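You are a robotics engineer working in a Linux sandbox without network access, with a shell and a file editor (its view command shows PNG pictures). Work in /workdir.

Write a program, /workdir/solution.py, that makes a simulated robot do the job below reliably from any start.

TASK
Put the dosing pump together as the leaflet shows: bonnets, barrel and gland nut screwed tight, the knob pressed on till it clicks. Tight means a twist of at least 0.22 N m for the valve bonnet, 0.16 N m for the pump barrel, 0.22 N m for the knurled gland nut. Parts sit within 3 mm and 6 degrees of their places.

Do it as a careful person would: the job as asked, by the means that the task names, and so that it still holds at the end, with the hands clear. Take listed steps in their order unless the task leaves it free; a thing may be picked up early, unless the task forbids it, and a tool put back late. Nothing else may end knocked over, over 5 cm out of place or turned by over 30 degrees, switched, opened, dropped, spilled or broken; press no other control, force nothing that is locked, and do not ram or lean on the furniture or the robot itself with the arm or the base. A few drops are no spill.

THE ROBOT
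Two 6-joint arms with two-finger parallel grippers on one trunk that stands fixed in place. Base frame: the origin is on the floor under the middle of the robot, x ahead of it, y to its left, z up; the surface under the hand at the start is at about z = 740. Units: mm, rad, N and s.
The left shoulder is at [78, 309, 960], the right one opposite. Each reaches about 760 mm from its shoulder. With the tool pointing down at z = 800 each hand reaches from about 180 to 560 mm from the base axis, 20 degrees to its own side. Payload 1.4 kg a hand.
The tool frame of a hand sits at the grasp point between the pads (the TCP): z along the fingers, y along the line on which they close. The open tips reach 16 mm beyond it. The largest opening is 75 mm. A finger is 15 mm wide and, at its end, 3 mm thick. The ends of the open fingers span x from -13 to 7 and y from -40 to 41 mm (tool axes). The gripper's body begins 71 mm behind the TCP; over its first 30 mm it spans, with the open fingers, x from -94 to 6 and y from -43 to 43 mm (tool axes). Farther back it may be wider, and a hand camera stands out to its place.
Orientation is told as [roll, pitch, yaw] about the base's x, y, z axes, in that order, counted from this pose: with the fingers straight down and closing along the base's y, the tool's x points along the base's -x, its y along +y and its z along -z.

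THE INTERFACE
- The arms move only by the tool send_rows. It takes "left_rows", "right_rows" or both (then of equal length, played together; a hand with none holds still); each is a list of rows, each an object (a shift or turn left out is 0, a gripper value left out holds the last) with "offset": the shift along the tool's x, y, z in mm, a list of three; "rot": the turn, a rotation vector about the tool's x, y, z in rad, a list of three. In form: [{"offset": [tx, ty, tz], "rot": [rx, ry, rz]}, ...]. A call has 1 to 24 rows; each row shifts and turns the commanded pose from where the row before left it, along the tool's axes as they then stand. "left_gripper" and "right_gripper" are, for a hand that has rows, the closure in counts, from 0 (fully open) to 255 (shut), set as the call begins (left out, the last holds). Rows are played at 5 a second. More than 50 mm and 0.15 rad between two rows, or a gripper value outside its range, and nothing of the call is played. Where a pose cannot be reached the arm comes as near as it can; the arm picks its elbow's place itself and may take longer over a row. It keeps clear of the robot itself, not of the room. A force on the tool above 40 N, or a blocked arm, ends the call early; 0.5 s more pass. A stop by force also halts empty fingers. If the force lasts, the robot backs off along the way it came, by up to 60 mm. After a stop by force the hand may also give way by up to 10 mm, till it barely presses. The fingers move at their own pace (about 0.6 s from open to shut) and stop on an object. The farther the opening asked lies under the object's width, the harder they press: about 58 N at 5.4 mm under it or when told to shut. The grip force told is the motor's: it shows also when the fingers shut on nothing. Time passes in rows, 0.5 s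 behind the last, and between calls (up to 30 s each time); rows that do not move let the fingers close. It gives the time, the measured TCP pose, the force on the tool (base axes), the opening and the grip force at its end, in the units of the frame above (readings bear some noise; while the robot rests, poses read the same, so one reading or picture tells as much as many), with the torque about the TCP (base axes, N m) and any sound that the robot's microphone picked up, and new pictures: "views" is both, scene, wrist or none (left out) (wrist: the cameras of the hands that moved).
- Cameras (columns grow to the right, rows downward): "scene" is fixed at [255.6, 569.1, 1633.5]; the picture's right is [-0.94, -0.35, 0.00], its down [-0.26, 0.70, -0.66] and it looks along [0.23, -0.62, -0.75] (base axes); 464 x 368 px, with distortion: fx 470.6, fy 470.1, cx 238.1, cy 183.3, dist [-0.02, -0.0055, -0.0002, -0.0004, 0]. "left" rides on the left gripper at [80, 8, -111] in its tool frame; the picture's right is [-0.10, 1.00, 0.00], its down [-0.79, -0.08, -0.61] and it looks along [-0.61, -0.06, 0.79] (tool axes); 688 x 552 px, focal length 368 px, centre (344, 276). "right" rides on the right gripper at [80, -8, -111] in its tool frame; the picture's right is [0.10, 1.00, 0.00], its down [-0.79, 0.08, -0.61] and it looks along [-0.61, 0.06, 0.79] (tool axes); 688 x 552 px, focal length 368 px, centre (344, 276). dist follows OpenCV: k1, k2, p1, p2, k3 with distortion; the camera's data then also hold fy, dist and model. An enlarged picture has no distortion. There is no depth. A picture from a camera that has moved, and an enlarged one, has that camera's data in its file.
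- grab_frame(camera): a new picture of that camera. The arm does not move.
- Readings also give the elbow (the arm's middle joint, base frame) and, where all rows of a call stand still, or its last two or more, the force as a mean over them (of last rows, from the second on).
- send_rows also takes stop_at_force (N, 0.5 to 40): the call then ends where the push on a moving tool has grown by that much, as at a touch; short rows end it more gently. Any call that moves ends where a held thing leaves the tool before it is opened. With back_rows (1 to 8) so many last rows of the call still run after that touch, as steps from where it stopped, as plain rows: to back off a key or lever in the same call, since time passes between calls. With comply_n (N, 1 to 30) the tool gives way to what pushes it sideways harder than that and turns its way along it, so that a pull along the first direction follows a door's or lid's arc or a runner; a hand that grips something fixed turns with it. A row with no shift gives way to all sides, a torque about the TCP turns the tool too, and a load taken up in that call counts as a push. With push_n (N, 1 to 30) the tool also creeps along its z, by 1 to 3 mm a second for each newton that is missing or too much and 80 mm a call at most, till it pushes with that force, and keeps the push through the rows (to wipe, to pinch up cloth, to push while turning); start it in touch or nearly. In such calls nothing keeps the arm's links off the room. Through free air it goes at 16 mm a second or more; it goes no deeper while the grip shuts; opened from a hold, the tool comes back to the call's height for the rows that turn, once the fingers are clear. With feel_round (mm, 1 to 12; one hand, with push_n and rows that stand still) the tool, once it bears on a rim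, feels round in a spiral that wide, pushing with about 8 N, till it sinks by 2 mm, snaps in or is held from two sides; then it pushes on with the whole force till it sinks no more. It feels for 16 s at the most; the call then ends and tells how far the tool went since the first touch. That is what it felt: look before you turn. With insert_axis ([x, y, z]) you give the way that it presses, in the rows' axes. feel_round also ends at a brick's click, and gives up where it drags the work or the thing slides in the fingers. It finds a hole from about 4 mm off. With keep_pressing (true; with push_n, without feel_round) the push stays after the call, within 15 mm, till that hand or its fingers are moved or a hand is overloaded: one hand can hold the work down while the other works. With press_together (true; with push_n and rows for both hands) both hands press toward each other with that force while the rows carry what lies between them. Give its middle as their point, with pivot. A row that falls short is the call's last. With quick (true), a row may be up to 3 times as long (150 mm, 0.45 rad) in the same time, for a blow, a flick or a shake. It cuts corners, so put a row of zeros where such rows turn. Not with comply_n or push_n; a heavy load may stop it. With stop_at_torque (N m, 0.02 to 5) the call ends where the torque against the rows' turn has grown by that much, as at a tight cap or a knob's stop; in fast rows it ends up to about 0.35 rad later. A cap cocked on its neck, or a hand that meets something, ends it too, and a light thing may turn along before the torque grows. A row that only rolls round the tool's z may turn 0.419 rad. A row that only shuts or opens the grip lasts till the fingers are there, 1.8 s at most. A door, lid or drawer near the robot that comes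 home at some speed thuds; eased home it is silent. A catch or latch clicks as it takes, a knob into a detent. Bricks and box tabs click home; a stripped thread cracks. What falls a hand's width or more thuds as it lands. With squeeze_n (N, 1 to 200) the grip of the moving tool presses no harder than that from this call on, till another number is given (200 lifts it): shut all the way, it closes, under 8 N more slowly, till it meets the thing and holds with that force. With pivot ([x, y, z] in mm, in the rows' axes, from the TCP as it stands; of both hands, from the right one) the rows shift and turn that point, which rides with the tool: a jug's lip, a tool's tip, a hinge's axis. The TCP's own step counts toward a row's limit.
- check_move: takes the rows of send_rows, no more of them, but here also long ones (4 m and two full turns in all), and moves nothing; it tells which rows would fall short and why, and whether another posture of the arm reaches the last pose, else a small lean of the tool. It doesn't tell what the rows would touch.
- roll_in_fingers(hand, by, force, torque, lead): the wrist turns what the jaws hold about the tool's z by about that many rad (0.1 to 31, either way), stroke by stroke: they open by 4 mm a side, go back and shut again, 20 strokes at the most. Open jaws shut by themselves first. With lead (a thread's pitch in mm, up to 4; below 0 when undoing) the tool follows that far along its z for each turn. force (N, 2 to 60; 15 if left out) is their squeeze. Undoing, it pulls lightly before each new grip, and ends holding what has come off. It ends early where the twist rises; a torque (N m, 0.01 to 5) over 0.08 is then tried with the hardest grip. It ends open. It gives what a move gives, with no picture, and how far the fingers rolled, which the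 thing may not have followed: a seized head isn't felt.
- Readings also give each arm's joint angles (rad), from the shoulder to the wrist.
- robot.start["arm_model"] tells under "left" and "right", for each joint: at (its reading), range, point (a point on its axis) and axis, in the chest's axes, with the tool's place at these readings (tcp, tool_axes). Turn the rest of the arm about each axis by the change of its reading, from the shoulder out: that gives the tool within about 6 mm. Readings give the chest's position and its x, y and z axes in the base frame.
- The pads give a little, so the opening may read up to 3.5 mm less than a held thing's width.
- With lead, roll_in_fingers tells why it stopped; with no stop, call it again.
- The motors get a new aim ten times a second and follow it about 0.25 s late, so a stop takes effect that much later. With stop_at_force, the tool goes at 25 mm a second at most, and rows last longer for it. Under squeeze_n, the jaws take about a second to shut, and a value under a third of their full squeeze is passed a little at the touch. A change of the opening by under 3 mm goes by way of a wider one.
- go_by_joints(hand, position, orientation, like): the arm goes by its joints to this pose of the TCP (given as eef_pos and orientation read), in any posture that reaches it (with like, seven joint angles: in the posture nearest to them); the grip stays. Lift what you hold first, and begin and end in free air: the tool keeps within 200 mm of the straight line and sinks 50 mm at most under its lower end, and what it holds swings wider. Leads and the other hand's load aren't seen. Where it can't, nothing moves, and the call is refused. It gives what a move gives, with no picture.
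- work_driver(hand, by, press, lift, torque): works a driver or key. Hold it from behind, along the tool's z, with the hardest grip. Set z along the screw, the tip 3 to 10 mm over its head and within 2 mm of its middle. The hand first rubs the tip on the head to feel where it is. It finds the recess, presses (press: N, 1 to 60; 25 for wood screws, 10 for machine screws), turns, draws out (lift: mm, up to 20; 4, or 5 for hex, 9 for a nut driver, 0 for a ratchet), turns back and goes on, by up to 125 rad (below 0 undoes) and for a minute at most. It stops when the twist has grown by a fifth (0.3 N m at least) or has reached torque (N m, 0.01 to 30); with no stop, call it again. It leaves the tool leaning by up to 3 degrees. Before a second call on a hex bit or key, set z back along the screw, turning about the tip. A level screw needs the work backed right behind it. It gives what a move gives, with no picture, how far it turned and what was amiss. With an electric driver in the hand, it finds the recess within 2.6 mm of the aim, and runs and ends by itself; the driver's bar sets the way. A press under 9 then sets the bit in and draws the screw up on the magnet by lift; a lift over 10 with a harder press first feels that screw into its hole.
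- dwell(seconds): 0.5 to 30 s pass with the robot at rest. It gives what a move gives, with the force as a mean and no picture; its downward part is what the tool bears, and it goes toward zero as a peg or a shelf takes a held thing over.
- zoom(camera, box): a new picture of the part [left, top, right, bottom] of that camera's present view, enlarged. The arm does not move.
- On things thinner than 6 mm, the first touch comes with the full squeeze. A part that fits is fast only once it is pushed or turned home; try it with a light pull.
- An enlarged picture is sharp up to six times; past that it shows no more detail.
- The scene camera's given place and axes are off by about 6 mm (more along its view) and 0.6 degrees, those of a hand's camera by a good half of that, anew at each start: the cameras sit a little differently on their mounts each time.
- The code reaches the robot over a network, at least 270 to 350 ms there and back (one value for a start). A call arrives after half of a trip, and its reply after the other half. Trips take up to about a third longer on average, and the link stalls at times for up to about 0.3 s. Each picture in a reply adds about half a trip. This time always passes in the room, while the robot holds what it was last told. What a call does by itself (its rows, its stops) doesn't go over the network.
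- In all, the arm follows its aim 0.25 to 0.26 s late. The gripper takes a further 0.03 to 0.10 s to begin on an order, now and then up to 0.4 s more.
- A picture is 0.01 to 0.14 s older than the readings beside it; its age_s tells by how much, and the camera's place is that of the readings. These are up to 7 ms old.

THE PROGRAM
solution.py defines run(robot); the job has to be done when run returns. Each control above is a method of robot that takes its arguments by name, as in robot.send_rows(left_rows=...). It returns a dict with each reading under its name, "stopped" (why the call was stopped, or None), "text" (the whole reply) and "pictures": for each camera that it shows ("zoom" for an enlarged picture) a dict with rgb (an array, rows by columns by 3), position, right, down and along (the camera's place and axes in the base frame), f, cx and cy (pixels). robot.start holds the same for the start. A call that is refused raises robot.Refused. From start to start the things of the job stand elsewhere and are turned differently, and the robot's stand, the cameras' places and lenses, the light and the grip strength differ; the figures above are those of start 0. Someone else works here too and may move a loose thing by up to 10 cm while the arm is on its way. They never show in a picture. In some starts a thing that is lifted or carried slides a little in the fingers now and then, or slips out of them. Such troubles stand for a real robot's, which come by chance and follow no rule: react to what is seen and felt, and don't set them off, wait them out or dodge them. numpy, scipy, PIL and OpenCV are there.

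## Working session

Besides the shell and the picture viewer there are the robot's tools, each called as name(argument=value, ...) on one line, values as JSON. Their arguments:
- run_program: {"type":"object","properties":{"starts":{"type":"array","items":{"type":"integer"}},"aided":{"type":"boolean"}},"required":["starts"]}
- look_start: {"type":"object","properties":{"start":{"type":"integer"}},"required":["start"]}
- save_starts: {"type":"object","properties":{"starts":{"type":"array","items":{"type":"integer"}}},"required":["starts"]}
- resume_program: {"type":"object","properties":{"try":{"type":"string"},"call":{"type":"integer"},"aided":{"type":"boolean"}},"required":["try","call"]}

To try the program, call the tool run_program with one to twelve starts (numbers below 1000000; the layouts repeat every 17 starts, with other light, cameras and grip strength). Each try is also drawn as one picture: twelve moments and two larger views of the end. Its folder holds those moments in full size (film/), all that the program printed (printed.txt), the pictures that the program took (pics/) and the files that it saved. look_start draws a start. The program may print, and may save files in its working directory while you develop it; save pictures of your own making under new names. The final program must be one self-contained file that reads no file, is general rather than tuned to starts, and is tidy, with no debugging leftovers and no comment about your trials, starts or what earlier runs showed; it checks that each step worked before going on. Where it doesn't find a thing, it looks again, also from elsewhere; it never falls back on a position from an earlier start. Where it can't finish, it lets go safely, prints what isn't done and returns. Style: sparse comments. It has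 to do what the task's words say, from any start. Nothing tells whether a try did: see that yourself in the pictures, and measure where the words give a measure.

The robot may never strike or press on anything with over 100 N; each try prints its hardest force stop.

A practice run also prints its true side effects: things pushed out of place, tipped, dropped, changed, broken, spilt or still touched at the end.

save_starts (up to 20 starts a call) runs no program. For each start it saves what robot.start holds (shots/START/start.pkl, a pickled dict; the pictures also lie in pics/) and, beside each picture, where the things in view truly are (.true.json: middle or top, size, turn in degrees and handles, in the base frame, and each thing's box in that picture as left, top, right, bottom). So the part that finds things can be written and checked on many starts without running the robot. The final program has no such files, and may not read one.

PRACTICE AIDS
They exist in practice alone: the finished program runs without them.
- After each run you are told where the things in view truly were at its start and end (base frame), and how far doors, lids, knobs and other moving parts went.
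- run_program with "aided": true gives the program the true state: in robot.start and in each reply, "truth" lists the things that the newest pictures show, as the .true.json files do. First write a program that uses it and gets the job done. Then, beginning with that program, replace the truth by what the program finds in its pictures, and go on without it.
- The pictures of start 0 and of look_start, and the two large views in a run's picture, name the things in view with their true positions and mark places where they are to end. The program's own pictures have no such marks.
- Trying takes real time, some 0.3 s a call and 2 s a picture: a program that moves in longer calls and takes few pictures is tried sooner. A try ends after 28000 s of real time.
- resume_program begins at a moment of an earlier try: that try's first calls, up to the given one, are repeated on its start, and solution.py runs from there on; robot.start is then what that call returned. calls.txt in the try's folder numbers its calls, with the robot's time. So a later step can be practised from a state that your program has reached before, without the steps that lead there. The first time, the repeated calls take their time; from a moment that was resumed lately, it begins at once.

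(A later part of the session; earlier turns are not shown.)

```bash
cd /workdir; cat src/job.py
```

```text
# Survey poses: distance and bearing from the shoulder, height, lean, turn of the heading.
SURVEY = [(320, 45, 960, 0, -10), (455, 40, 1000, 24, 0), (455, 8, 1000, 24, 0), (455, -24, 1000, 24, 0),
          (320, -42, 960, 0, 10), (300, -5, 960, 0, 0)]
FLAT = np.array([[np.cos(a), np.sin(a), 0] for a in np.arange(12) * np.pi / 12])


class Cell:
    """Both arms over the table: moving about and looking."""

    def __init__(self, robot):
        self.scene = Scene()
        self.arms = [Arm(robot, self.scene, hand) for hand in ("right", "left")]
        self.parked = set()

    def solids(self, *but):
        return [solid for solid in self.scene.things + self.scene.boxes if solid not in but]

    def go(self, arm, T, **options):
        for other in self.arms:
            if other is not arm:
                self.park(other)
        self.parked.discard(arm)
        arm.follow(route(arm, T, self.solids(), options.get("opening", round(arm.width))), **options)

    def park(self, arm):
        if arm not in self.parked:
            arm.follow(route(arm, pose(attitude(arm.side * 1.1, .1), [200, 570 * arm.side, 990]), self.solids(), 40))
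            self.parked.add(arm)

    def survey_poses(self):
        for arm in self.arms:
            for distance, angle, height, lean, turn in SURVEY:
                a = rad(angle) * arm.side
                place = np.r_[arm.chain.base + distance * np.array([np.cos(a), np.sin(a)]), height]
                yield arm, pose(attitude(a + rad(turn) * arm.side, rad(lean)), place)

    def look_from(self, arm, T):
        self.go(arm, T, still=4, opening=75, views="wrist")
        picture = arm.reply["pictures"][arm.hand]
        if arm.rig.finger_mount is arm.rig.told_mount:
            arm.find_fingers()
        return arm.develop(picture)

    def survey(self):
        looks = [self.look_from(arm, T) for arm, T in self.survey_poses()]
        self.scene.make_sense(looks)
        for place in self.scene.glints(looks):
            if len(self.scene.of("spring")) < 2:
                self.seek_spring(place)

    def viewpoint(self, place, pitch, turn=0):
        """An arm and its pose for a look at a place from about that far off the vertical."""
        best = np.inf, None, None
        for arm in self.arms:
            heading = bearing(place[:2] - arm.chain.base) + turn
            for more, distance in [(more, distance) for more in rad([0, 10, 20, 30, 40]) for distance in (270, 330)]:
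                R = attitude(heading, pitch + more - rad(16))
                T = pose(R, place - distance * attitude(heading, pitch + more)[:, 2] - R @ arm.rig.mount[:3, 3])
                cost = strain(arm, T)[1] + 3 * crowding(T, hand_points(75), self.solids()) + 3 * more
                cost += distance / 300 + .5 * (arm in self.parked)
                if cost < best[0]:
                    best = cost, arm, T
        if best[1] is None:
            raise Trouble("a place can't be looked at")
        return best[1:]

    def coil_at(self, place, axes, turn):
        arm, T = self.viewpoint(place, rad(12), turn)
        self.observe(arm, self.look_from(arm, T))
        look = arm.close_up(place[None], 30)
        C, hint = look.camera, self.scene.thing(SHAPES["spring"], place)
        middle, clear = apply(inv(C), place), self.scene.unhidden(look, hint, -8)
        sight = fit_coil(look.view, middle, axes @ C[:3, :3], 14, lambda P: clear(P - middle))
        sight = fit_coil(look.view, sight.middle, sight.axis, 2, lambda P: clear(P - middle))
        log("spring?", place, sight.score, apply(C, sight.middle), C[:3, :3] @ sight.axis)
        new = all(norm(apply(C, sight.middle) - thing.middle) > 10 for thing in self.scene.things)
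        return self.scene.settle(look, sight) if sight.score > LEAST["spring"] and new else None, C

    def seek_spring(self, place, turn=0):
        """A coil looks the same when mirrored along the line of sight: one that seems to lie gets a second look."""
        if any(norm(level(spring.middle - place)) < 12 for spring in self.scene.of("spring")):
            return None
        spring, C = self.coil_at(place, np.vstack([UP, FLAT]), turn)
        if spring is not None and spring.axis is not UP:
            ray = unit(spring.middle - C[:3, 3])
            self.scene.forget(spring)
            second = self.coil_at(spring.middle.copy(), np.array([spring.axis, spring.axis - 2 * ray * (ray @ spring.axis)]),
                                  turn + np.copysign(1, spring.middle[1]))[0]
            if second is not None:
                return second
            self.scene.things.append(spring)
        return spring

    def search(self, kind, near):
        """Look for a loose part, first round a place and then all over the table."""
        log("SEARCH", kind, near)
        for k, (arm, T) in enumerate([(None, None)] * 3 * (near is not None) + list(self.survey_poses())):
            if arm is None:
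                try:
                    arm, T = self.viewpoint(near, rad(10), (0, .8, -.8)[k])
                except Trouble:
                    continue
            look = self.look_from(arm, T)
            self.observe(arm, look)
            if kind != "spring":
                if self.scene.spot(look, kind):
                    return
            elif any(self.seek_spring(place, .4 * (k % 3 - 1)) for place in self.scene.glints([look])[:3]):
                return
        raise Trouble(f"a {kind} can't be found")

    def observe(self, arm, look, strained=False):
        """Update the scene and the pose of the load from a picture; gives the things seen."""
        if strained:
            look.spread = Rig.STRAINED
        if arm.load is not None:
            self.check_load(arm, look)
        seen = self.scene.track(look)
        if not strained:
            self.scene.notice_moves(look, seen)
        return seen

    def check_load(self, arm, look):
        shape, middle, axis = arm.load
        M, view = arm.rig.mount, look.view
        guess = apply(inv(M), middle), axis @ M[:3, :3]
        if shape.kind == "spring":
            sight = fit_coil(view, *guess, 4)
        else:
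            sight = view.reduced(140, 2).refine(shape, *guess, 2.5, depth=.02)
            sight = view.reduced(140, 5).refine(shape, sight.middle, sight.axis, .4, depth=.02)
        R = block_diag(M[:3, :3], M[:3, :3])
        miss = np.r_[apply(M, sight.middle) - middle, M[:3, :3] @ sight.axis - axis]
        log("   load", shape.kind, sight.score, miss[:3], np.degrees(miss[3:]))
        if sight.score > LEAST.get(shape.kind, .5):
            prior = np.diag(np.r_[.8, .3, .8, .03, .01, .03] ** 2)
            change = prior @ np.linalg.solve(prior + R @ sight.covariance @ R.T, miss)
            arm.load = Load(shape, middle + change[:3], unit(axis + change[3:]))
        view.hide(shape, apply(inv(M), arm.load.middle), arm.load.axis @ M[:3, :3])

    def hover(self, arm, T, **options):
        """Come slowly down to a pose and take a picture; the way further down is then rehearsed."""
        tilt = arm.lean_in(shifted(T, -RUN_UP * UP), RUN_UP)
        self.go(arm, twisted(shifted(T, RUN_UP * UP), 2 * tilt), still=0, **options)
        arm.follow(arm.line(twisted(T, tilt)), 2, 1, still=3, views="wrist")
        return self.observe(arm, arm.glance())


Hold = namedtuple("Hold", "cost arm load heading tilt")
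SPOTS = np.array([[x, y, TABLE] for x in range(220, 460, 15) for y in range(-420, 421, 15)])


def headroom(shape, tilt=0):
    return (shape.height - GRIP[shape.kind][0] if abs(tilt) < .1 else shape.radius) + 22


def cheapest(options):
    return min(options, key=lambda option: option[0], default=(np.inf,))


class Handling(Cell):
    """Taking parts and setting them down."""

    def holds(self, thing, solids):
        """All ways in which an arm can take a part."""
        shape, (tips, width) = thing.shape, GRIP[thing.kind]
        axes = [thing.axis] + [-thing.axis] * (thing.kind == "spring" and thing.axis is not UP)
        ways = [(bearing(axis * side), side * np.arccos(axis[2])) for axis in axes for side in (1, -1)]
        for arm in self.arms:
            outward = bearing(thing.middle[:2] - arm.chain.base)
            for heading, tilt in [(None, 0)] if thing.axis is UP else ways:
                turns = TURNS if heading is None else np.array([(heading - outward + np.pi) % (2 * np.pi) - np.pi])
                for lean in LEANS[LEANS > -.2] if heading is None else LEANS:
                    load = held(shape, lean + tilt, tips, np.sin(tilt) * max(0, 10.5 - shape.radius))
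                    cost, best = best_heading(arm, load, thing.middle, headroom(shape, tilt), [width + 14], solids, tilt, turns)
                    if np.isfinite(cost):
                        yield Hold(cost + .3 * (arm in self.parked) + .5 * abs(lean - rad(15)), arm, load, best, tilt)

    def best_hold(self, holds, middle, rise, solids, tilt=0, turns=TURNS):
        """The hold that also suits setting the part down at a place, with the cost of both."""
        best = np.inf, None
        for hold in sorted(holds, key=lambda hold: hold.cost):
            if hold.cost < best[0]:
                width = GRIP[hold.load.shape.kind][1] + 9
                best = cheapest([best, (hold.cost + best_heading(hold.arm, hold.load, middle, rise, [width], solids, tilt, turns)[0], hold)])
        return best

    def free_spots(self, shape, solids):
        """Places on the table with room round them, those in front of the pump first."""
        room = np.min([solid.distance(SPOTS + 5 * UP) for solid in solids], 0) - shape.radius
        value = np.minimum(room, 55) - .1 * norm(SPOTS - [310, self.scene.pump[1, 3] / 2, TABLE], axis=1)
        return SPOTS[peaks(SPOTS, np.where(room > 22, value, -np.inf), 70, 6, -np.inf)]

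    def take(self, thing, hold):
        _, arm, load, heading, tilt = hold
        width = GRIP[thing.kind][1]
        log("take", thing.kind, thing.middle, hold.cost, arm.hand, np.degrees([np.arccos(-load.axis[2]), heading, tilt]))
        above = shifted(carrying(load, thing.middle, heading, tilt), headroom(thing.shape, tilt) * UP)
        if thing not in self.hover(arm, above, opening=width + 14, squeeze_n=200):
            if thing in self.scene.things:
                self.scene.forget(thing)
            raise Lost(thing.kind, thing.middle, "isn't where it was")
        if tilt:
            heading = bearing(thing.axis * np.sign(thing.axis[:2] @ [np.cos(heading), np.sin(heading)]))
        T = carrying(load, thing.middle, heading, tilt)
        arm.carry_on([T], 3, still=3)
        log("  down", arm.pose[:3, 3] - T[:3, 3])
        arm.send(still=5, opening=0)
        T = arm.pose
        log("  shut", arm.width, arm.reply[arm.hand + "_finger_force"])
        self.scene.forget(thing)
        if abs(arm.width - width + 1) > 4:
            arm.send(still=4, opening=width + 14)
            raise Lost(thing.kind, thing.middle, "didn't come between the fingers")
        axis = thing.axis @ T[:3, :3]
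        arm.load = Load(thing.shape, apply(inv(T), thing.middle) * [1, 0, 1], unit(axis * [1, 0, 1]) * np.sign(axis @ load.axis))
        arm.follow(arm.line(shifted(T, 25 * UP)), 8, 4)

    def lower(self, arm, goal, rise, solids, tilt=0, turns=TURNS):
        """Bring the load's middle down to the place that `goal` gives; returns by how much it is seen to be off."""
        cost, heading = best_heading(arm, arm.load, goal(), rise, [round(arm.width) + 9], solids, tilt, turns)
        if np.isinf(cost):
            raise Trouble(f"the {arm.load.shape.kind}'s place can't be reached")
        self.hover(arm, carrying(arm.load, goal() + rise * UP, heading, tilt))
        log("  hover", apply(arm.pose, arm.load.middle) - goal(), np.degrees(heading))
        T = carrying(arm.load, goal() - 1.5 * UP, heading, tilt)
        way = steps_between(arm.pose, shifted(T, max(0, rise - RUN_UP) * UP), 2, 1)
        way[:, :2, 3] += (T[:2, 3] - way[:, :2, 3]) * np.minimum(np.arange(1, len(way) + 1) / min(4, len(way)), 1)[:, None]
        arm.carry_on(list(way) + [T], 1.7, still=3, views="wrist")
        log("  reading", apply(arm.pose, arm.load.middle) - goal())
        return self.load_place(arm) - goal()

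    def load_place(self, arm):
        look = arm.glance()
        self.observe(arm, look, True)
        return apply(look.camera @ inv(arm.rig.mount), arm.load.middle)

    def let_go(self, arm, middle, tilt=0, floor=None):
        """Open the fingers, rise and look at the part."""
        shape, axis = arm.load.shape, arm.pose[:3, :3] @ arm.load.axis if tilt else UP
        thing = self.scene.thing(shape, middle, axis, floor, 1.5)
        self.scene.things.append(thing)
        arm.load = None
        arm.send(still=3, opening=GRIP[shape.kind][1] + 9)
        arm.follow(arm.line(shifted(arm.pose, headroom(shape, tilt) * UP)), 8, 4, still=4, views="wrist")
        seen = thing in self.observe(arm, arm.glance())
        log("  left", shape.kind, seen, thing.middle - middle, thing.bottom, truth(arm, shape.kind, middle))
        return thing, seen

    def set_down(self, arm, spot, tilt=0, turns=TURNS):
        shape = arm.load.shape
        middle = spot + UP * (shape.radius if tilt else shape.height / 2)
        left = self.lower(arm, lambda: middle, 14, self.solids(), tilt, turns)
        return self.let_go(arm, middle + level(left), tilt, None if tilt else TABLE)[0]


# Height of each part's bottom in the finished pump, and the part whose axis it is centred on.
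PLACES = {"seat": (787.5, "port"), "poppet": (791, "seat"), "spring": (814, "poppet"), "bonnet": (783.3, "seat"),
          "ring": (794, "boss"), "barrel": (783.3, "ring"), "piston": (800, "barrel"), "bush": (856.3, "piston"),
          "nut": (849.3, "bush"), "knob": (901, "piston")}
# Screwed parts: where the fingertips end, the width there, the twist asked for.
THREADS = {"bonnet": (7, 42, .22), "barrel": (42, 40, .16), "nut": (6, 50, .22)}
TRAVEL, PITCH = 8, 4


class Assembly(Handling):
    def __init__(self, robot):
        super().__init__(robot)
        self.reachable = []

    def sites(self, kind):
        return self.scene.of("port" if COUNT[kind] == 2 else "boss")

    def stack(self, site):
        return [thing for thing in self.scene.things if not thing.loose and norm(level(thing.middle - site.middle)) < 8]

    def goal(self, kind, site):
        """Where a part's middle comes to rest before it is screwed or pressed."""
        height, under = PLACES[kind]
        base = ([thing for thing in self.stack(site) if thing.kind == under] or [site])[0]
        return np.r_[base.middle[:2], height + TRAVEL * (kind in THREADS) + SHAPES[kind].height / 2]

    def rise(self, kind, site):
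        top = max(thing.middle[2] + thing.shape.height / 2 for thing in self.stack(site))
        return top + 12 + SHAPES[kind].height / 2 - self.goal(kind, site)[2]

    def direct(self, holds, kind, site, *but):
        return self.best_hold(holds, self.goal(kind, site), self.rise(kind, site), self.solids(*but, *self.stack(site)))

    def relay(self, thing, holds, site):
        """The cheapest way by a free spot on the table: its cost, the first hold and how the part is set down."""
        shape, solids, options = thing.shape, self.solids(thing), []
        for spot in self.free_spots(shape, solids):
            cost, hold = self.best_hold(holds, spot + shape.height / 2 * UP, 14, solids)
            if cost < cheapest(options)[0]:
                there = Thing(World(), shape, spot + shape.height / 2 * UP, UP, TABLE, 1)
                options.append((cost + self.direct(self.holds(there, solids), thing.kind, site, thing)[0], hold, spot))
                if options[-1][0] < cheapest(holds).cost + 1.5:
                    break
        return cheapest(options)

    def shift(self, thing, way):
        _, hold, *setting = way
        self.take(thing, hold)
        return self.set_down(hold.arm, *setting)

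    def fetch(self, kind, site):
        """Take a part in a way that suits its place, moving it to a better spot first if need be."""
        for _ in range(4):
            if not self.scene.loose(kind):
                self.search(kind, None)
            others = [port for port in self.sites(kind) if port is not site and all(t.kind != kind for t in self.stack(port))]
            thing = min(self.scene.loose(kind), key=lambda t: norm(t.middle - site.middle) - sum(norm(t.middle - p.middle) for p in others))
            holds = list(self.holds(thing, self.solids(thing)))
            cost, hold = self.direct(holds, kind, site, thing)
            way = self.relay(thing, holds, site) if cost > 4 else (np.inf,)
            log("fetch", kind, cost, way[0], len(holds))
            if np.isfinite(cost) and cost < way[0] + 3:
                self.take(thing, hold)
                return hold.arm
            if np.isinf(way[0]):
                break
            self.shift(thing, way)
        raise Trouble(f"the {kind} can't be reached")

    def clear_the_way(self):
        """Move the parts that the growing pump would shield while they can still be reached."""
        coming, gone = [], []
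        for kind in PLACES:
            for thing in self.scene.loose(kind):
                if thing not in self.reachable:
                    later = self.solids(thing, *gone) + coming
                    if any(hold.cost < 4 for hold in self.holds(thing, later)):
                        self.reachable.append(thing)
                        continue
                    holds = list(self.holds(thing, self.solids(thing)))
                    log("shielded", kind, cheapest(holds)[0], cheapest(self.holds(thing, later))[0])
                    if cheapest(holds)[0] < cheapest(self.holds(thing, later))[0] - 2:
                        way = self.relay(thing, holds, self.sites(kind)[0])
                        if np.isfinite(way[0]):
                            self.shift(thing, way)
            gone += self.scene.loose(kind)
            coming += [Thing(World(), SHAPES[kind], self.goal(kind, site), UP, None, 1) for site in self.sites(kind)]

    def insert(self, arm, site):
        kind = arm.load.shape.kind
        for _ in range(3):
            left = self.lower(arm, lambda: self.goal(kind, site), self.rise(kind, site), self.solids(*self.stack(site)))
            log("  seen", left, arm.reply[arm.hand + "_ft_force"], truth(arm, kind, site.middle))
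            if kind == "knob":
                checkpoint(self)
                self.press(arm)
            if left[2] < 3 or kind == "knob":
                thing, seen = self.let_go(arm, self.goal(kind, site))
                thing.loose = False
                return thing
            arm.follow(arm.line(shifted(arm.pose, (self.rise(kind, site) - left[2]) * UP)), 6, 4)
        raise Trouble(f"the {kind} doesn't go in")

    def press(self, arm):
        for force in (6, 14, 22, 28):
            arm.send(still=12, push_n=force, insert_axis=(-arm.pose[2, :3]).tolist(), views="wrist")
            log("  press", force, arm.pose[:3, 3], arm.reply[arm.hand + "_ft_force"], truth(arm, "knob"), [l for l in arm.reply["text"].split("\n") if not l.startswith(("left", "right", "chest"))])
            if "click" in arm.reply["text"]:
                break
        arm.command = None

    def screw(self, thing, site):
        tips, width, twist = THREADS[thing.kind]
        shape, solids, options = thing.shape, self.solids(*self.stack(site)), []
        rise = self.rise(thing.kind, site) - tips + 10
        for arm in self.arms:
            for lean in LEANS[LEANS >= 0]:
                load = held(shape, lean, tips)
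                first, last, entry = widest_stroke(arm, load, thing.middle - 4 * UP, rise, width + 12, solids)
                options.append((last - first + .5 * lean + .3 * (arm in self.parked), arm, load, first, last, entry))
        _, arm, load, first, last, entry = cheapest(options)
        log("screw", thing.kind, arm.hand, np.degrees([np.arccos(-load.axis[2]), first, last, entry]))
        if first - last < .3:
            raise Trouble(f"there is no room to turn the {thing.kind}")
        self.hover(arm, carrying(load, thing.middle + rise * UP, entry), opening=width + 12, squeeze_n=30)
        middle, heading, turned, tight = thing.middle.copy(), entry, 0, False
        log("  centre", middle - site.middle)
        arm.carry_on([carrying(load, middle, heading)], 4)
        self.scene.forget(thing)
        while not tight and turned < 4 * np.pi + 2.5:
            arm.follow(arm.rig.joints(carrying(load, middle, np.linspace(heading, first, 60)))[0], 35, 4, still=2)
            arm.send(still=6, opening=0)
            log("  shut", arm.width, arm.reply[arm.hand + "_finger_force"], apply(arm.pose, load.middle) - middle)
            angle, tight = self.stroke(arm, middle, first - last, twist)
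            heading, turned, middle = first - angle, turned + angle, middle - angle * PITCH / 2 / np.pi * UP
            arm.send(still=3, opening=width + 12)
        thing = self.scene.thing(shape, np.r_[middle[:2], PLACES[thing.kind][0] + shape.height / 2], UP, None, 2)
        thing.loose = False
        self.scene.things.append(thing)
        arm.follow(arm.rig.joints(carrying(load, middle, np.linspace(heading, entry, 60)))[0], 35, 4, still=0)
        arm.follow(arm.line(carrying(load, middle + rise * UP, entry)), 8, 4, still=4, views="wrist")
        seen = thing in self.observe(arm, arm.glance())
        log("  screwed", np.degrees(turned), tight, seen, thing.bottom, truth(arm, thing.kind, middle))
        return thing

    def stroke(self, arm, middle, angle, twist):
        """Swing the shut hand clockwise round a part; gives how far it came and whether the part is tight."""
        start, aim = arm.pose, 0

        def swing(angles, **options):
            R = rot(np.multiply.outer(-angles, UP))
            T = pose(R @ start[:3, :3], middle + R @ (start[:3, 3] - middle) - np.multiply.outer(1.5 + angles * PITCH / 2 / np.pi, UP))
            with suppress(Stopped):
                arm.send(arm.lead(arm.rig.joints(T)[0]), **options)
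            came = angles[-1] - rotvec(arm.pose[:3, :3] @ T[-1, :3, :3].T)[2]
            log("   turn", np.degrees([angles[-1], came]), arm.pose[:3, 3] - T[-1, :3, 3], arm.reply[arm.hand + "_ft_force"], arm.reply[arm.hand + "_wrist_torque"])
            return came, arm.reply[arm.hand + "_wrist_torque"][2]

        while aim < angle - .01:
            angles = np.minimum(aim + rad(4) * np.arange(1, 23), angle)
            came, torque = swing(np.unique(angles), still=0, stop_at_torque=twist + .08)
            aim = angles[-1]
            if arm.reply["stopped"] or torque > twist:
                for aim in came + rad([1.5, 3, 4.5, 6]):
                    came, torque = swing(np.array([aim]), still=2)
                    if torque > twist + .13:
                        return came, True
        return came, False

    def back_off(self):
        """Rise from wherever a step went wrong."""
        for arm in self.arms:
            if arm not in self.parked:
                if arm.load is None:
                    arm.send(still=3, opening=min(75, round(arm.width) + 12))
                arm.follow([raised(arm, arm.q, arm.pose[2, 3] + 40, 0)], 10, 4)

    def fit(self, kind, site):
        for _ in range(5):
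            try:
                self.clear_the_way()
                arm = next((arm for arm in self.arms if arm.load is not None), None) or self.fetch(kind, site)
                return self.insert(arm, site)
            except Trouble as trouble:
                log("TROUBLE", trouble)
                checkpoint(self)
                last = trouble
                if "can't be" in str(trouble):
                    break
                self.back_off()
                if isinstance(trouble, Lost) and len(self.scene.of(trouble.kind)) < COUNT[trouble.kind]:
                    self.search(trouble.kind, np.r_[trouble.place[:2], TABLE + 10])
        raise last
```

```bash
cd /workdir; cat src/kin.py src/shapes.py src/arm.py
```

```text
from collections import namedtuple
from contextlib import suppress
from functools import lru_cache

import numpy as np
import cv2
from scipy.linalg import block_diag
from scipy.spatial.transform import Rotation

DOWN = np.diag([-1.0, 1.0, -1.0])
UP = np.array([0.0, 0.0, 1.0])
JOINTS = [0, 1, 3, 4, 5, 6]
TABLE = 740.0
rad = np.radians
norm = np.linalg.norm


def unit(v):
    return v / norm(v, axis=-1, keepdims=True)


def skew(v):
    return np.cross(np.eye(3), np.asarray(v, float)[..., None, :])


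def rot(v):
    K, angle = skew(v), norm(v, axis=-1)[..., None, None]
    return np.eye(3) + np.sinc(angle / np.pi) * K + .5 * np.sinc(angle / 2 / np.pi) ** 2 * K @ K


def rotvec(R):
    return Rotation.from_matrix(R).as_rotvec()


def pose(R, p):
    T = np.zeros(np.broadcast_shapes(np.shape(R)[:-2], np.shape(p)[:-1]) + (4, 4))
    T[..., :3, :3], T[..., :3, 3], T[..., 3, 3] = R, p, 1
    return T


def shifted(T, by):
    return pose(T[..., :3, :3], T[..., :3, 3] + by)


def twisted(T, twist):
    return pose(rot(twist[..., 3:]) @ T[..., :3, :3], T[..., :3, 3] + twist[..., :3])


def inv(T):
    return pose(T[:3, :3].T, -T[:3, :3].T @ T[:3, 3])


def apply(T, P):
    P = np.asarray(P, float)
    return P @ np.swapaxes(T[..., :3, :3], -1, -2) + (T[..., :3, 3] if P.ndim == 1 else T[..., None, :3, 3])


def attitude(heading, lean):
    """Tool axes with level jaws; the hand camera looks toward the heading, the fingers lean that way."""
    return rot(np.multiply.outer(heading, UP)) @ rot(np.multiply.outer(lean, [0, -1, 0])) @ DOWN


class Chain:
    def __init__(self, model, chest):
        pick = lambda key: np.array(model[key], float)[JOINTS]
        self.at, self.range = pick("at"), pick("range")
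        self.point, self.axis = pick("point") + chest, unit(pick("axis"))
        self.home = pose(nearest_rotation(np.array(model["tool_axes"], float).T), np.array(model["tcp"]) + chest)
        p, a = self.point, self.axis
        self.base = p[0, :2]
        out = np.cross(a[1], UP)
        self.azimuth = np.arctan2(out[1], out[0])
        z = self.home[:3, 2]
        wrist = p[4] + a[4] * ((p[3] - p[4]) @ a[4])
        flat = np.array([[(x - p[0]) @ out, x[2]] for x in (p[1], p[2], p[3], wrist)])
        self.shoulder = flat[0]
        links = np.diff(flat, axis=0)
        self.length = norm(links, axis=1)
        self.wrist = apply(inv(self.home), wrist)
        self.signs = np.array([a[0, 2], 1, 1, 1, np.sign(a[4] @ np.cross(a[1], z)), np.sign(a[5] @ z)])
        self.zero = np.zeros(6)
        self.zero = self.at - self.ik(self.home)[0]

    def fk(self, q, frames=False):
        """The tool's pose for one posture or a stack of them; with frames, also each joint's point and axis."""
        T, points, axes = np.broadcast_to(np.eye(4), q.shape[:-1] + (4, 4)), [], []
        for p, a, d in zip(self.point, self.axis, np.moveaxis(q - self.at, -1, 0)):
            points.append(T[..., :3, :3] @ p + T[..., :3, 3])
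            axes.append(T[..., :3, :3] @ a)
            R = rot(np.multiply.outer(d, a))
            T = T @ pose(R, p - R @ p)
        return (T @ self.home, np.stack(points, -2), np.stack(axes, -2)) if frames else T @ self.home

    def ik(self, T):
        """Joint angles for one pose or a stack of them, and the stretch of the elbow (1 is straight)."""
        R, p = T[..., :3, :3], T[..., :3, 3]
        w = p + R @ self.wrist
        d = w[..., :2] - self.base
        az = np.arctan2(d[..., 1], d[..., 0])
        out = np.stack([np.cos(az), np.sin(az), 0 * az], -1)
        side = np.cross(UP, out)
        z = R[..., 2]
        a4 = np.arctan2((z * out).sum(-1), z[..., 2]) % (2 * np.pi)
        swing = -np.arcsin(np.clip((z * side).sum(-1), -1, 1))
        l2, l3, l4 = self.length
        r = norm(d, axis=-1) - self.shoulder[0] - l4 * np.sin(a4)
        h = w[..., 2] - self.shoulder[1] - l4 * np.cos(a4)
        span = np.hypot(r, h)
        bend = np.arccos(np.clip((span ** 2 - l2 ** 2 - l3 ** 2) / (2 * l2 * l3), -1, 1))
        a2 = np.arctan2(r, h) - np.arctan2(l3 * np.sin(bend), l2 + l3 * np.cos(bend))
        hinge = unit(np.cross(side, z))
        roll = np.arctan2(-(hinge * R[..., 1]).sum(-1), (hinge * R[..., 0]).sum(-1))
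        q = np.stack([az, a2, bend, a4 - a2 - bend, swing, roll], -1) * self.signs + self.zero
        return q, span / (l2 + l3)


def nearest_rotation(M):
    u, _, vt = np.linalg.svd(M)
    return u @ vt


def read_pose(reply, hand):
    return pose(Rotation.from_euler("xyz", reply[hand + "_orientation"]).as_matrix() @ DOWN, reply[hand + "_eef_pos"])


def camera_pose(picture):
    return pose(nearest_rotation(np.array([picture[k] for k in ("right", "down", "along")]).T), picture["position"])


# Outlines of the round parts: radius, height, strength of the rim there, strength of the wall that follows.
PROFILES = {
    "seat": [(4.5, 0, .5, 0), (5.7, 0, .4, 0), (7.2, 2.8, .3, 1), (7, 8, 0, 0), (14.05, 8, 1, 1), (14.1, 16.45, 1, 0),
             (13.5, 17, 0, 0), (6.1, 17, 1, 0), (4.5, 15, .7, 0)],
    "poppet": [(0, 0, 0, 0), (2.5, 0, .5, 0), (3.75, 1.6, .5, 1), (3.95, 14, 0, 0), (9.3, 13.9, 1, 1), (9.45, 22.95, 1, 0),
               (3.9, 23, .3, 1), (3.95, 28, .3, 1), (2.6, 30, .5, 0), (0, 30, 0, 0)],
    "spring": [(5.3, 0, 0, 0), (6.9, 0, 0, 0), (6.9, 16, 0, 0), (5.3, 16, 0, 0)],
    "ring": [(13.8, .65, .5, 0), (15, 0, 0, 0), (19.4, .1, 1, 1), (19.5, 7.15, 1, 0), (19, 7.8, 0, 0), (14.75, 7.8, .3, 0),
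             (13.5, 6.3, 1, 0)],
    "bush": [(6.4, 0, .5, 0), (14, 0, 0, 0), (15.8, 1.6, .5, 1), (15.9, 6.9, 0, 0), (18.95, 6.9, 1, 1), (19, 14.95, 1, 0),
             (6.4, 14.95, 1, 0)],
    "knob": [(0, 0, 0, 0), (12.8, .7, 1, 1), (12.8, 19, .7, 1), (10.95, 22, 1, 0), (0, 22, 0, 0)],
    "nut": [(20.6, 0, .5, 0), (25.05, .3, .3, .3), (25.3, 23.35, .5, 0), (24.1, 25, 1, 0), (8.65, 25, 1, 0),
            (9.1, 22.2, .4, 0), (20, 22, 0, 0)],
    "barrel": [(16.5, 0, 0, 0), (25.45, .1, .3, .3), (25.3, 21, .4, 0), (20, 24.6, 1, .5), (20, 65.7, .7, 0),
               (19, 68, 0, 0), (20, 69.8, .5, 0), (19, 72, 0, 0), (20, 73.8, .5, 0), (19, 76, 0, 0), (20, 77.8, .7, 0),
               (18.6, 79.9, 0, 0), (17.8, 79.9, 1, 0), (16.6, 77.5, 1, 0)],
    "bonnet": [(17, 0, .3, 0), (21.1, 0, .4, .3), (20.7, 23.3, .3, 0), (14.5, 26.3, 1, .5), (14.55, 49.4, 1, 0),
               (13.05, 51.55, .7, 0), (6.05, 51.55, .3, .3), (6.75, 60, 0, .3), (6.95, 64.6, .3, 1), (6, 69.1, 1, 0),
               (3.8, 69.1, 1, 0), (4, 40, 0, 0)],
    "piston": [(0, 0, 0, 0), (15, 0, 0, 0), (15.95, 2, 1, 1), (15.8, 8.3, 1, 1), (15.8, 10.6, 1, 1), (15.85, 19.2, 1, 0),
               (15.5, 20, 0, 0), (5.8, 20, 0, .7), (5.85, 103, .5, 0), (4.4, 105, .5, 0), (0, 105, 0, 0)],
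    "port": [(7.6, 0, 0, 0), (14.5, 0, 0, 0), (16.1, 2, .3, 0), (14.5, 4, 0, 0), (16.1, 6, .4, 0), (14.5, 8, 0, 0),
             (16.1, 10, .4, 0), (14.5, 12, 0, 0), (16, 14, .7, 0), (14.55, 16, 1, 0), (9, 16, 1, 0), (7.45, 14.25, 1, 0)],
    "boss": [(5, 0, 0, 0), (20.1, .45, .3, 0), (18.5, 2.5, 0, 0), (20.05, 4.55, .4, 0), (18.5, 6.5, 0, 0),
             (20, 8.55, .4, 0), (18.5, 10.5, 0, 0), (20, 12.55, .7, 0), (18.6, 14.1, .5, 0), (13, 14, .5, .5), (13, 17.9, 1, 0),
             (11.4, 20.05, 1, 0), (4.85, 20, 1, 0)],
}
PAINT = {"seat": "white", "bush": "white", "piston": "white", "poppet": "red", "ring": "yellow", "knob": "black",
         "spring": "sparkle"}


class Shape:
    """A part that is round about its z axis, and what it shows to an eye in its x-z plane."""
    GRID = 0.1

    def __init__(self, kind):
        self.kind, self.paint = kind, PAINT.get(kind, "grey")
        self.profile = np.array(PROFILES[kind], float)
        self.radius, self.height = self.profile[:, :2].max(0)
        self.size = np.hypot(self.radius, self.height / 2)
        solid = np.zeros((int(self.height / self.GRID) + 3, int(self.radius / self.GRID) + 3), np.uint8)
        corners = np.round((self.profile[:, :2] / self.GRID + [0, 1]) * 16).astype(np.int32)
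        self.solid = cv2.erode(cv2.fillPoly(solid, [corners], 1, shift=4), np.ones((3, 3))) > 0
        self.aspects, self.hull = {}, cv2.convexHull(np.float32(np.r_[self.profile[:, :2], [[0, 0], [0, self.height]]]))[:, 0]
        padded = np.uint8(np.pad(solid, ((200, 200), (0, 200))) == 0)
        self.gaps = (cv2.distanceTransform(padded, cv2.DIST_L2, 5) - cv2.distanceTransform(1 - padded, cv2.DIST_L2, 5)) * self.GRID

    def distance(self, r, z):
        cell = np.stack([z / self.GRID + 201, r / self.GRID])
        last = np.reshape(self.gaps.shape, (2,) + (1,) * r.ndim) - 1
        near = np.clip(cell, 0, last)
        return self.gaps[tuple((near + .5).astype(int))] + np.hypot(*(cell - near)) * self.GRID

    def inside(self, P):
        r = np.minimum(np.hypot(P[..., 0], P[..., 1]) / self.GRID + .5, self.solid.shape[1] - 1)
        z = np.clip(P[..., 2] / self.GRID + 1.5, 0, self.solid.shape[0] - 1)
        return self.solid[z.astype(int), r.astype(int)]

    def edges(self, eye):
        rows = []
        for (r, z, rim, wall), (r1, z1, _, _) in zip(self.profile, np.roll(self.profile, -1, 0)):
            if rim:
                a = np.linspace(0, 2 * np.pi, int(max(12, 5 * r)), endpoint=False)
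                c, s, one = np.cos(a), np.sin(a), np.ones(len(a))
                rows.append(np.c_[r * c, r * s, z * one, -s, c, 0 * one, rim * one])
            c = (r + (r1 - r) / (z1 - z) * (eye[2] - z)) / eye[0] if wall else 1
            if abs(c) < 1:
                n = int(max(2, abs(z1 - z) / 1.25))
                t = (np.arange(n)[:, None] + .5) / n
                for s in np.sqrt(1 - c * c) * np.array([1, -1]):
                    a, b = np.array([r * c, r * s, z]), np.array([r1 * c, r1 * s, z1])
                    rows.append(np.c_[a + t * (b - a), np.tile(np.r_[unit(b - a), wall], (n, 1))])
        E = np.vstack(rows)
        steps = np.r_[np.geomspace(.3, 5, 12), np.arange(6, 100.)]
        return E[~self.inside(E[:, None, :3] + steps[:, None] * unit(eye - E[:, :3])[:, None]).any(1)]

    def aspect(self, step):
        """Edges (place, direction, strength), points on the face and points just beside it, from 3 * step degrees."""
        if step not in self.aspects:
            a = np.radians(np.clip(3 * step, .5, 179.5))
            toward, middle = np.array([np.sin(a), 0, np.cos(a)]), np.array([0, 0, self.height / 2])
            eye = middle + 220 * toward
            cell = np.sqrt(self.radius * self.size) / 6
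            u = np.arange(-self.size * 1.3 - 6, self.size * 1.3 + 6, cell)
            plane = middle + u[:, None, None] * np.cross([0, 1, 0], toward) + u[None, :, None] * [0, 1, 0]
            rays = plane[:, :, None] + unit(plane - eye)[:, :, None] * np.arange(-self.size * 1.2, self.size * 1.2, .7)[:, None]
            hit = self.inside(rays)
            first = np.take_along_axis(rays, hit.argmax(2)[..., None, None], 2)[:, :, 0]
            hit = hit.any(2)
            gap = cv2.distanceTransform(np.uint8(~hit), cv2.DIST_L2, 3) * cell
            face = first[hit]
            if self.kind == "piston":
                face = face[face[:, 2] < 21]
            if self.paint == "grey":
                ends = ~self.inside(face + [0, 0, 2 * np.sign(toward[2])])
                face = face[ends] if ends.sum() > 5 else face
            self.aspects[step] = self.edges(eye), face, plane[(gap > 2.5) & (gap < 2.5 + 1.5 * cell)]
        return self.aspects[step]


class Coil(Shape):
    def edges(self, eye):
        a = np.linspace(0, 2 * np.pi, 30, endpoint=False)
        c, s, one = np.cos(a), np.sin(a), np.ones(len(a))
        E = np.vstack([np.c_[6.1 * c, 6.1 * s, z * one, -s, c, 0 * one, one] for z in np.linspace(.8, 15.2, 7)])
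        return E[(E[:, 0] > -1.5) | (np.abs(E[:, 2] - (15.2 if eye[2] > 8 else .8)) < .1)]


SHAPES = {kind: (Coil if kind == "spring" else Shape)(kind) for kind in PROFILES}


# How far each joint trails its command while it moves.
FRICTION = rad([.37, 1.2, .7, .72, .68, .62])
ROW_SHIFT, ROW_TURN = 48, 0.145


class Trouble(Exception):
    """A step didn't work out."""


class Stopped(Trouble):
    """The robot ended a move early."""


class Lost(Trouble):
    """A part isn't where it should be; it was last known at `place`."""

    def __init__(self, kind, place, why):
        super().__init__(f"the {kind} {why}")
        self.kind, self.place = kind, place


def steps_between(A, B, shift, turn):
    angle = rotvec(A[:3, :3].T @ B[:3, :3])
    n = int(np.ceil(max(norm(B[:3, 3] - A[:3, 3]) / shift, norm(angle) / turn, 1e-6)))
    t = np.arange(1, n + 1)[:, None] / n
    return pose(A[:3, :3] @ rot(t * angle), A[:3, 3] + t * (B[:3, 3] - A[:3, 3]))


class Arm:
    def __init__(self, robot, world, hand):
        self.robot, self.world, self.hand = robot, world, hand
        self.rig = Rig(world, robot.start, hand)
        self.chain, self.side = self.rig.chain, 1 if hand == "left" else -1
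        self.load = None
        self.sense, self.command, self.table = np.zeros(6), None, np.array([80., 108, 139])
        self.note(robot.start)

    def note(self, reply):
        self.reply, self.q = reply, self.chain.ik(read_pose(reply, self.hand))[0]
        self.width = reply[self.hand + "_gripper_width"]

    @property
    def pose(self):
        return self.rig.tool(self.q, self.sense)

    def anchor(self):
        """Rows are steps from the commanded pose; a move by the joints makes that pose known."""
        T = shifted(self.chain.fk(self.q), 2 * UP)
        angles = Rotation.from_matrix(T[:3, :3] @ DOWN).as_euler("xyz")
        self.note(self.robot.go_by_joints(hand=self.hand, position=T[:3, 3].tolist(), orientation=angles.tolist(),
                                          like=self.reply[self.hand + "_joint angles"]))
        self.command = T

    def send(self, commands=(), still=1, opening=None, **options):
        """Play commanded joint angles, one to a row."""
        if self.command is None and len(commands):
            self.anchor()
        rows = []
        low, high = self.chain.range.T
        for goal in self.chain.fk(np.clip(np.reshape(commands, (-1, 6)), low + .01, high - .01)):
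            for T in steps_between(self.command, goal, ROW_SHIFT, ROW_TURN):
                step = inv(self.command) @ T
                rows.append({"offset": step[:3, 3].tolist(), "rot": rotvec(step[:3, :3]).tolist()})
                self.command = T
        rows += [{}] * still
        if opening is not None:
            options[self.hand + "_gripper"] = int(round(255 * (1 - np.clip(opening / 75, 0, 1))))
        views = options.pop("views", "none")
        for part in np.array_split(np.arange(len(rows)), [*range(len(rows) % 24 or 24, len(rows), 24)]):
            last = part[-1] == len(rows) - 1
            self.note(self.robot.send_rows(**{self.hand + "_rows": [rows[i] for i in part]}, **options,
                                           views=views if last else "none"))
            stopped = self.reply["stopped"] or "out of reach" in self.reply["text"]
            if stopped:
                log("STOP", self.reply["text"].split("\n")[0], self.reply["stopped"])
                self.command = self.chain.fk(self.q) if "is now the measured one" in self.reply["text"] else None
            if self.load is not None and self.width < 4:
                load, self.load = self.load, None
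                raise Lost(load.shape.kind, apply(self.pose, load.middle), "fell from the fingers")
            if stopped:
                raise Stopped(f"the {self.hand} arm was stopped: {self.reply['stopped'] or 'out of reach'}")

    def lead(self, path):
        """Commands that draw the joints along a path in spite of their friction."""
        commands, before = [], self.q
        for q in path:
            self.sense = np.clip(self.sense + (q - before) / rad(.08), -1, 1)
            commands.append(q + self.sense * FRICTION)
            before = q
        return np.array(commands)

    def paced(self, path, speed, final):
        """A joint path in steps of `speed` mm to a row that shorten to `final` at its end."""
        path = np.vstack([self.q, path])
        T = self.chain.fk(path)
        turns = norm(rotvec(T[:-1, :3, :3].transpose(0, 2, 1) @ T[1:, :3, :3]), axis=1)
        way = np.r_[0, np.cumsum(np.maximum(norm(np.diff(T[:, :3, 3], axis=0), axis=1), 300 * turns) + 1e-6)]
        left, step = [0], final
        while left[-1] < way[-1]:
            left.append(left[-1] + step)
            step = min(speed, 1.6 * step, max(speed / 3, (way[-1] - left[-1]) / 2))
        marks = way[-1] * (1 - np.array(left[-2::-1]) / left[-1])
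        return np.stack([np.interp(marks, way, joint) for joint in path.T], 1)

    def follow(self, path, speed=40, final=4, **options):
        self.send(self.lead(self.paced(path, speed, final)), **options)

    def lean_in(self, T, way):
        """A small tilt that, dying out on the way down to a pose, keeps every joint moving: none then sticks."""
        tilts = np.stack(np.meshgrid(0, 0, 0, *[rad([-2.5, 0, 2.5])] * 3), -1).reshape(-1, 6)
        moves = self.rig.joints(T)[0] - self.rig.joints(twisted(shifted(T, way * UP), tilts))[0]
        return tilts[(np.abs(moves) / [.4, 1, .8, 1, 1, 1]).min(1).argmax()]

    def carry_on(self, goals, speed, **options):
        """Go on through true poses in the same direction, with the lag that the joints have now."""
        lag = self.chain.ik(self.command)[0] - self.q if self.command is not None else self.sense * FRICTION
        path = np.vstack([self.line(goal, start) for start, goal in zip([self.pose] + goals, goals)])
        self.send(self.paced(path, speed, 1) + lag, **options)

    def line(self, T, start=None):
        """Joint angles along the straight way to a true pose."""
        return self.rig.joints(steps_between(self.pose if start is None else start, T, 3, .02), self.sense)[0]

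    def look(self, box=None):
        """A picture from the hand camera at rest; with a box, an enlarged part of it."""
        if box is None:
            picture = self.robot.grab_frame(camera=self.hand)["pictures"][self.hand]
        else:
            picture = self.robot.zoom(camera=self.hand, box=[int(n) for n in box])["pictures"]["zoom"]
        return self.develop(picture)

    def develop(self, picture):
        pixels = picture["rgb"][::4, ::4].reshape(-1, 3).astype(float)
        blue = pixels[(pixels[:, 2] > 1.35 * pixels[:, 0]) & (pixels[:, 2] > 60)]
        if len(blue) > .1 * len(pixels):
            self.table = np.median(blue, 0)
        view = View(picture["rgb"], picture["f"], np.array([picture["cx"], picture["cy"]]) - .5,
                    np.ones(picture["rgb"].shape[:2], np.uint8), self.table)
        view.free &= mask_fingers(view, inv(self.rig.mount), self.width, 1.2)
        q = self.chain.ik(camera_pose(picture) @ inv(self.rig.told_mount))[0]
        return Look(self.rig, q, self.sense.copy(), view)

    def glance(self):
        """The picture that came with the last move."""
        return self.develop(self.reply["pictures"][self.hand])

    def close_up(self, points, margin=8):
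        """An enlarged picture of these points of the world."""
        lens = self.robot.start["pictures"][self.hand]
        h, w = lens["rgb"].shape[:2]
        P = apply(inv(self.pose @ self.rig.mount), points)
        uv = P[:, :2] / P[:, 2:] * lens["f"] + [lens["cx"], lens["cy"]]
        half = np.ptp(uv, axis=0) / 2 + margin * lens["f"] / P[:, 2].min()
        half = np.array([w, h]) * np.clip((half / [w, h]).max(), 1 / 12, .5)
        middle = np.clip((uv.min(0) + uv.max(0)) / 2, half, [w, h] - half)
        return self.look(np.round(np.r_[middle - half, middle + half]))

    def find_fingers(self):
        """Place the camera on the hand by what it shows of the open fingers."""
        view = self.close_up(apply(self.pose, finger_edges(self.width)[0]), 14).view
        view.free[2:-2, 2:-2] = 1
        tool, score = fit_fingers(view, inv(self.rig.told_mount), 75)
        if score > .6:
            self.rig.finger_mount = inv(tool)
        return score > .6
```

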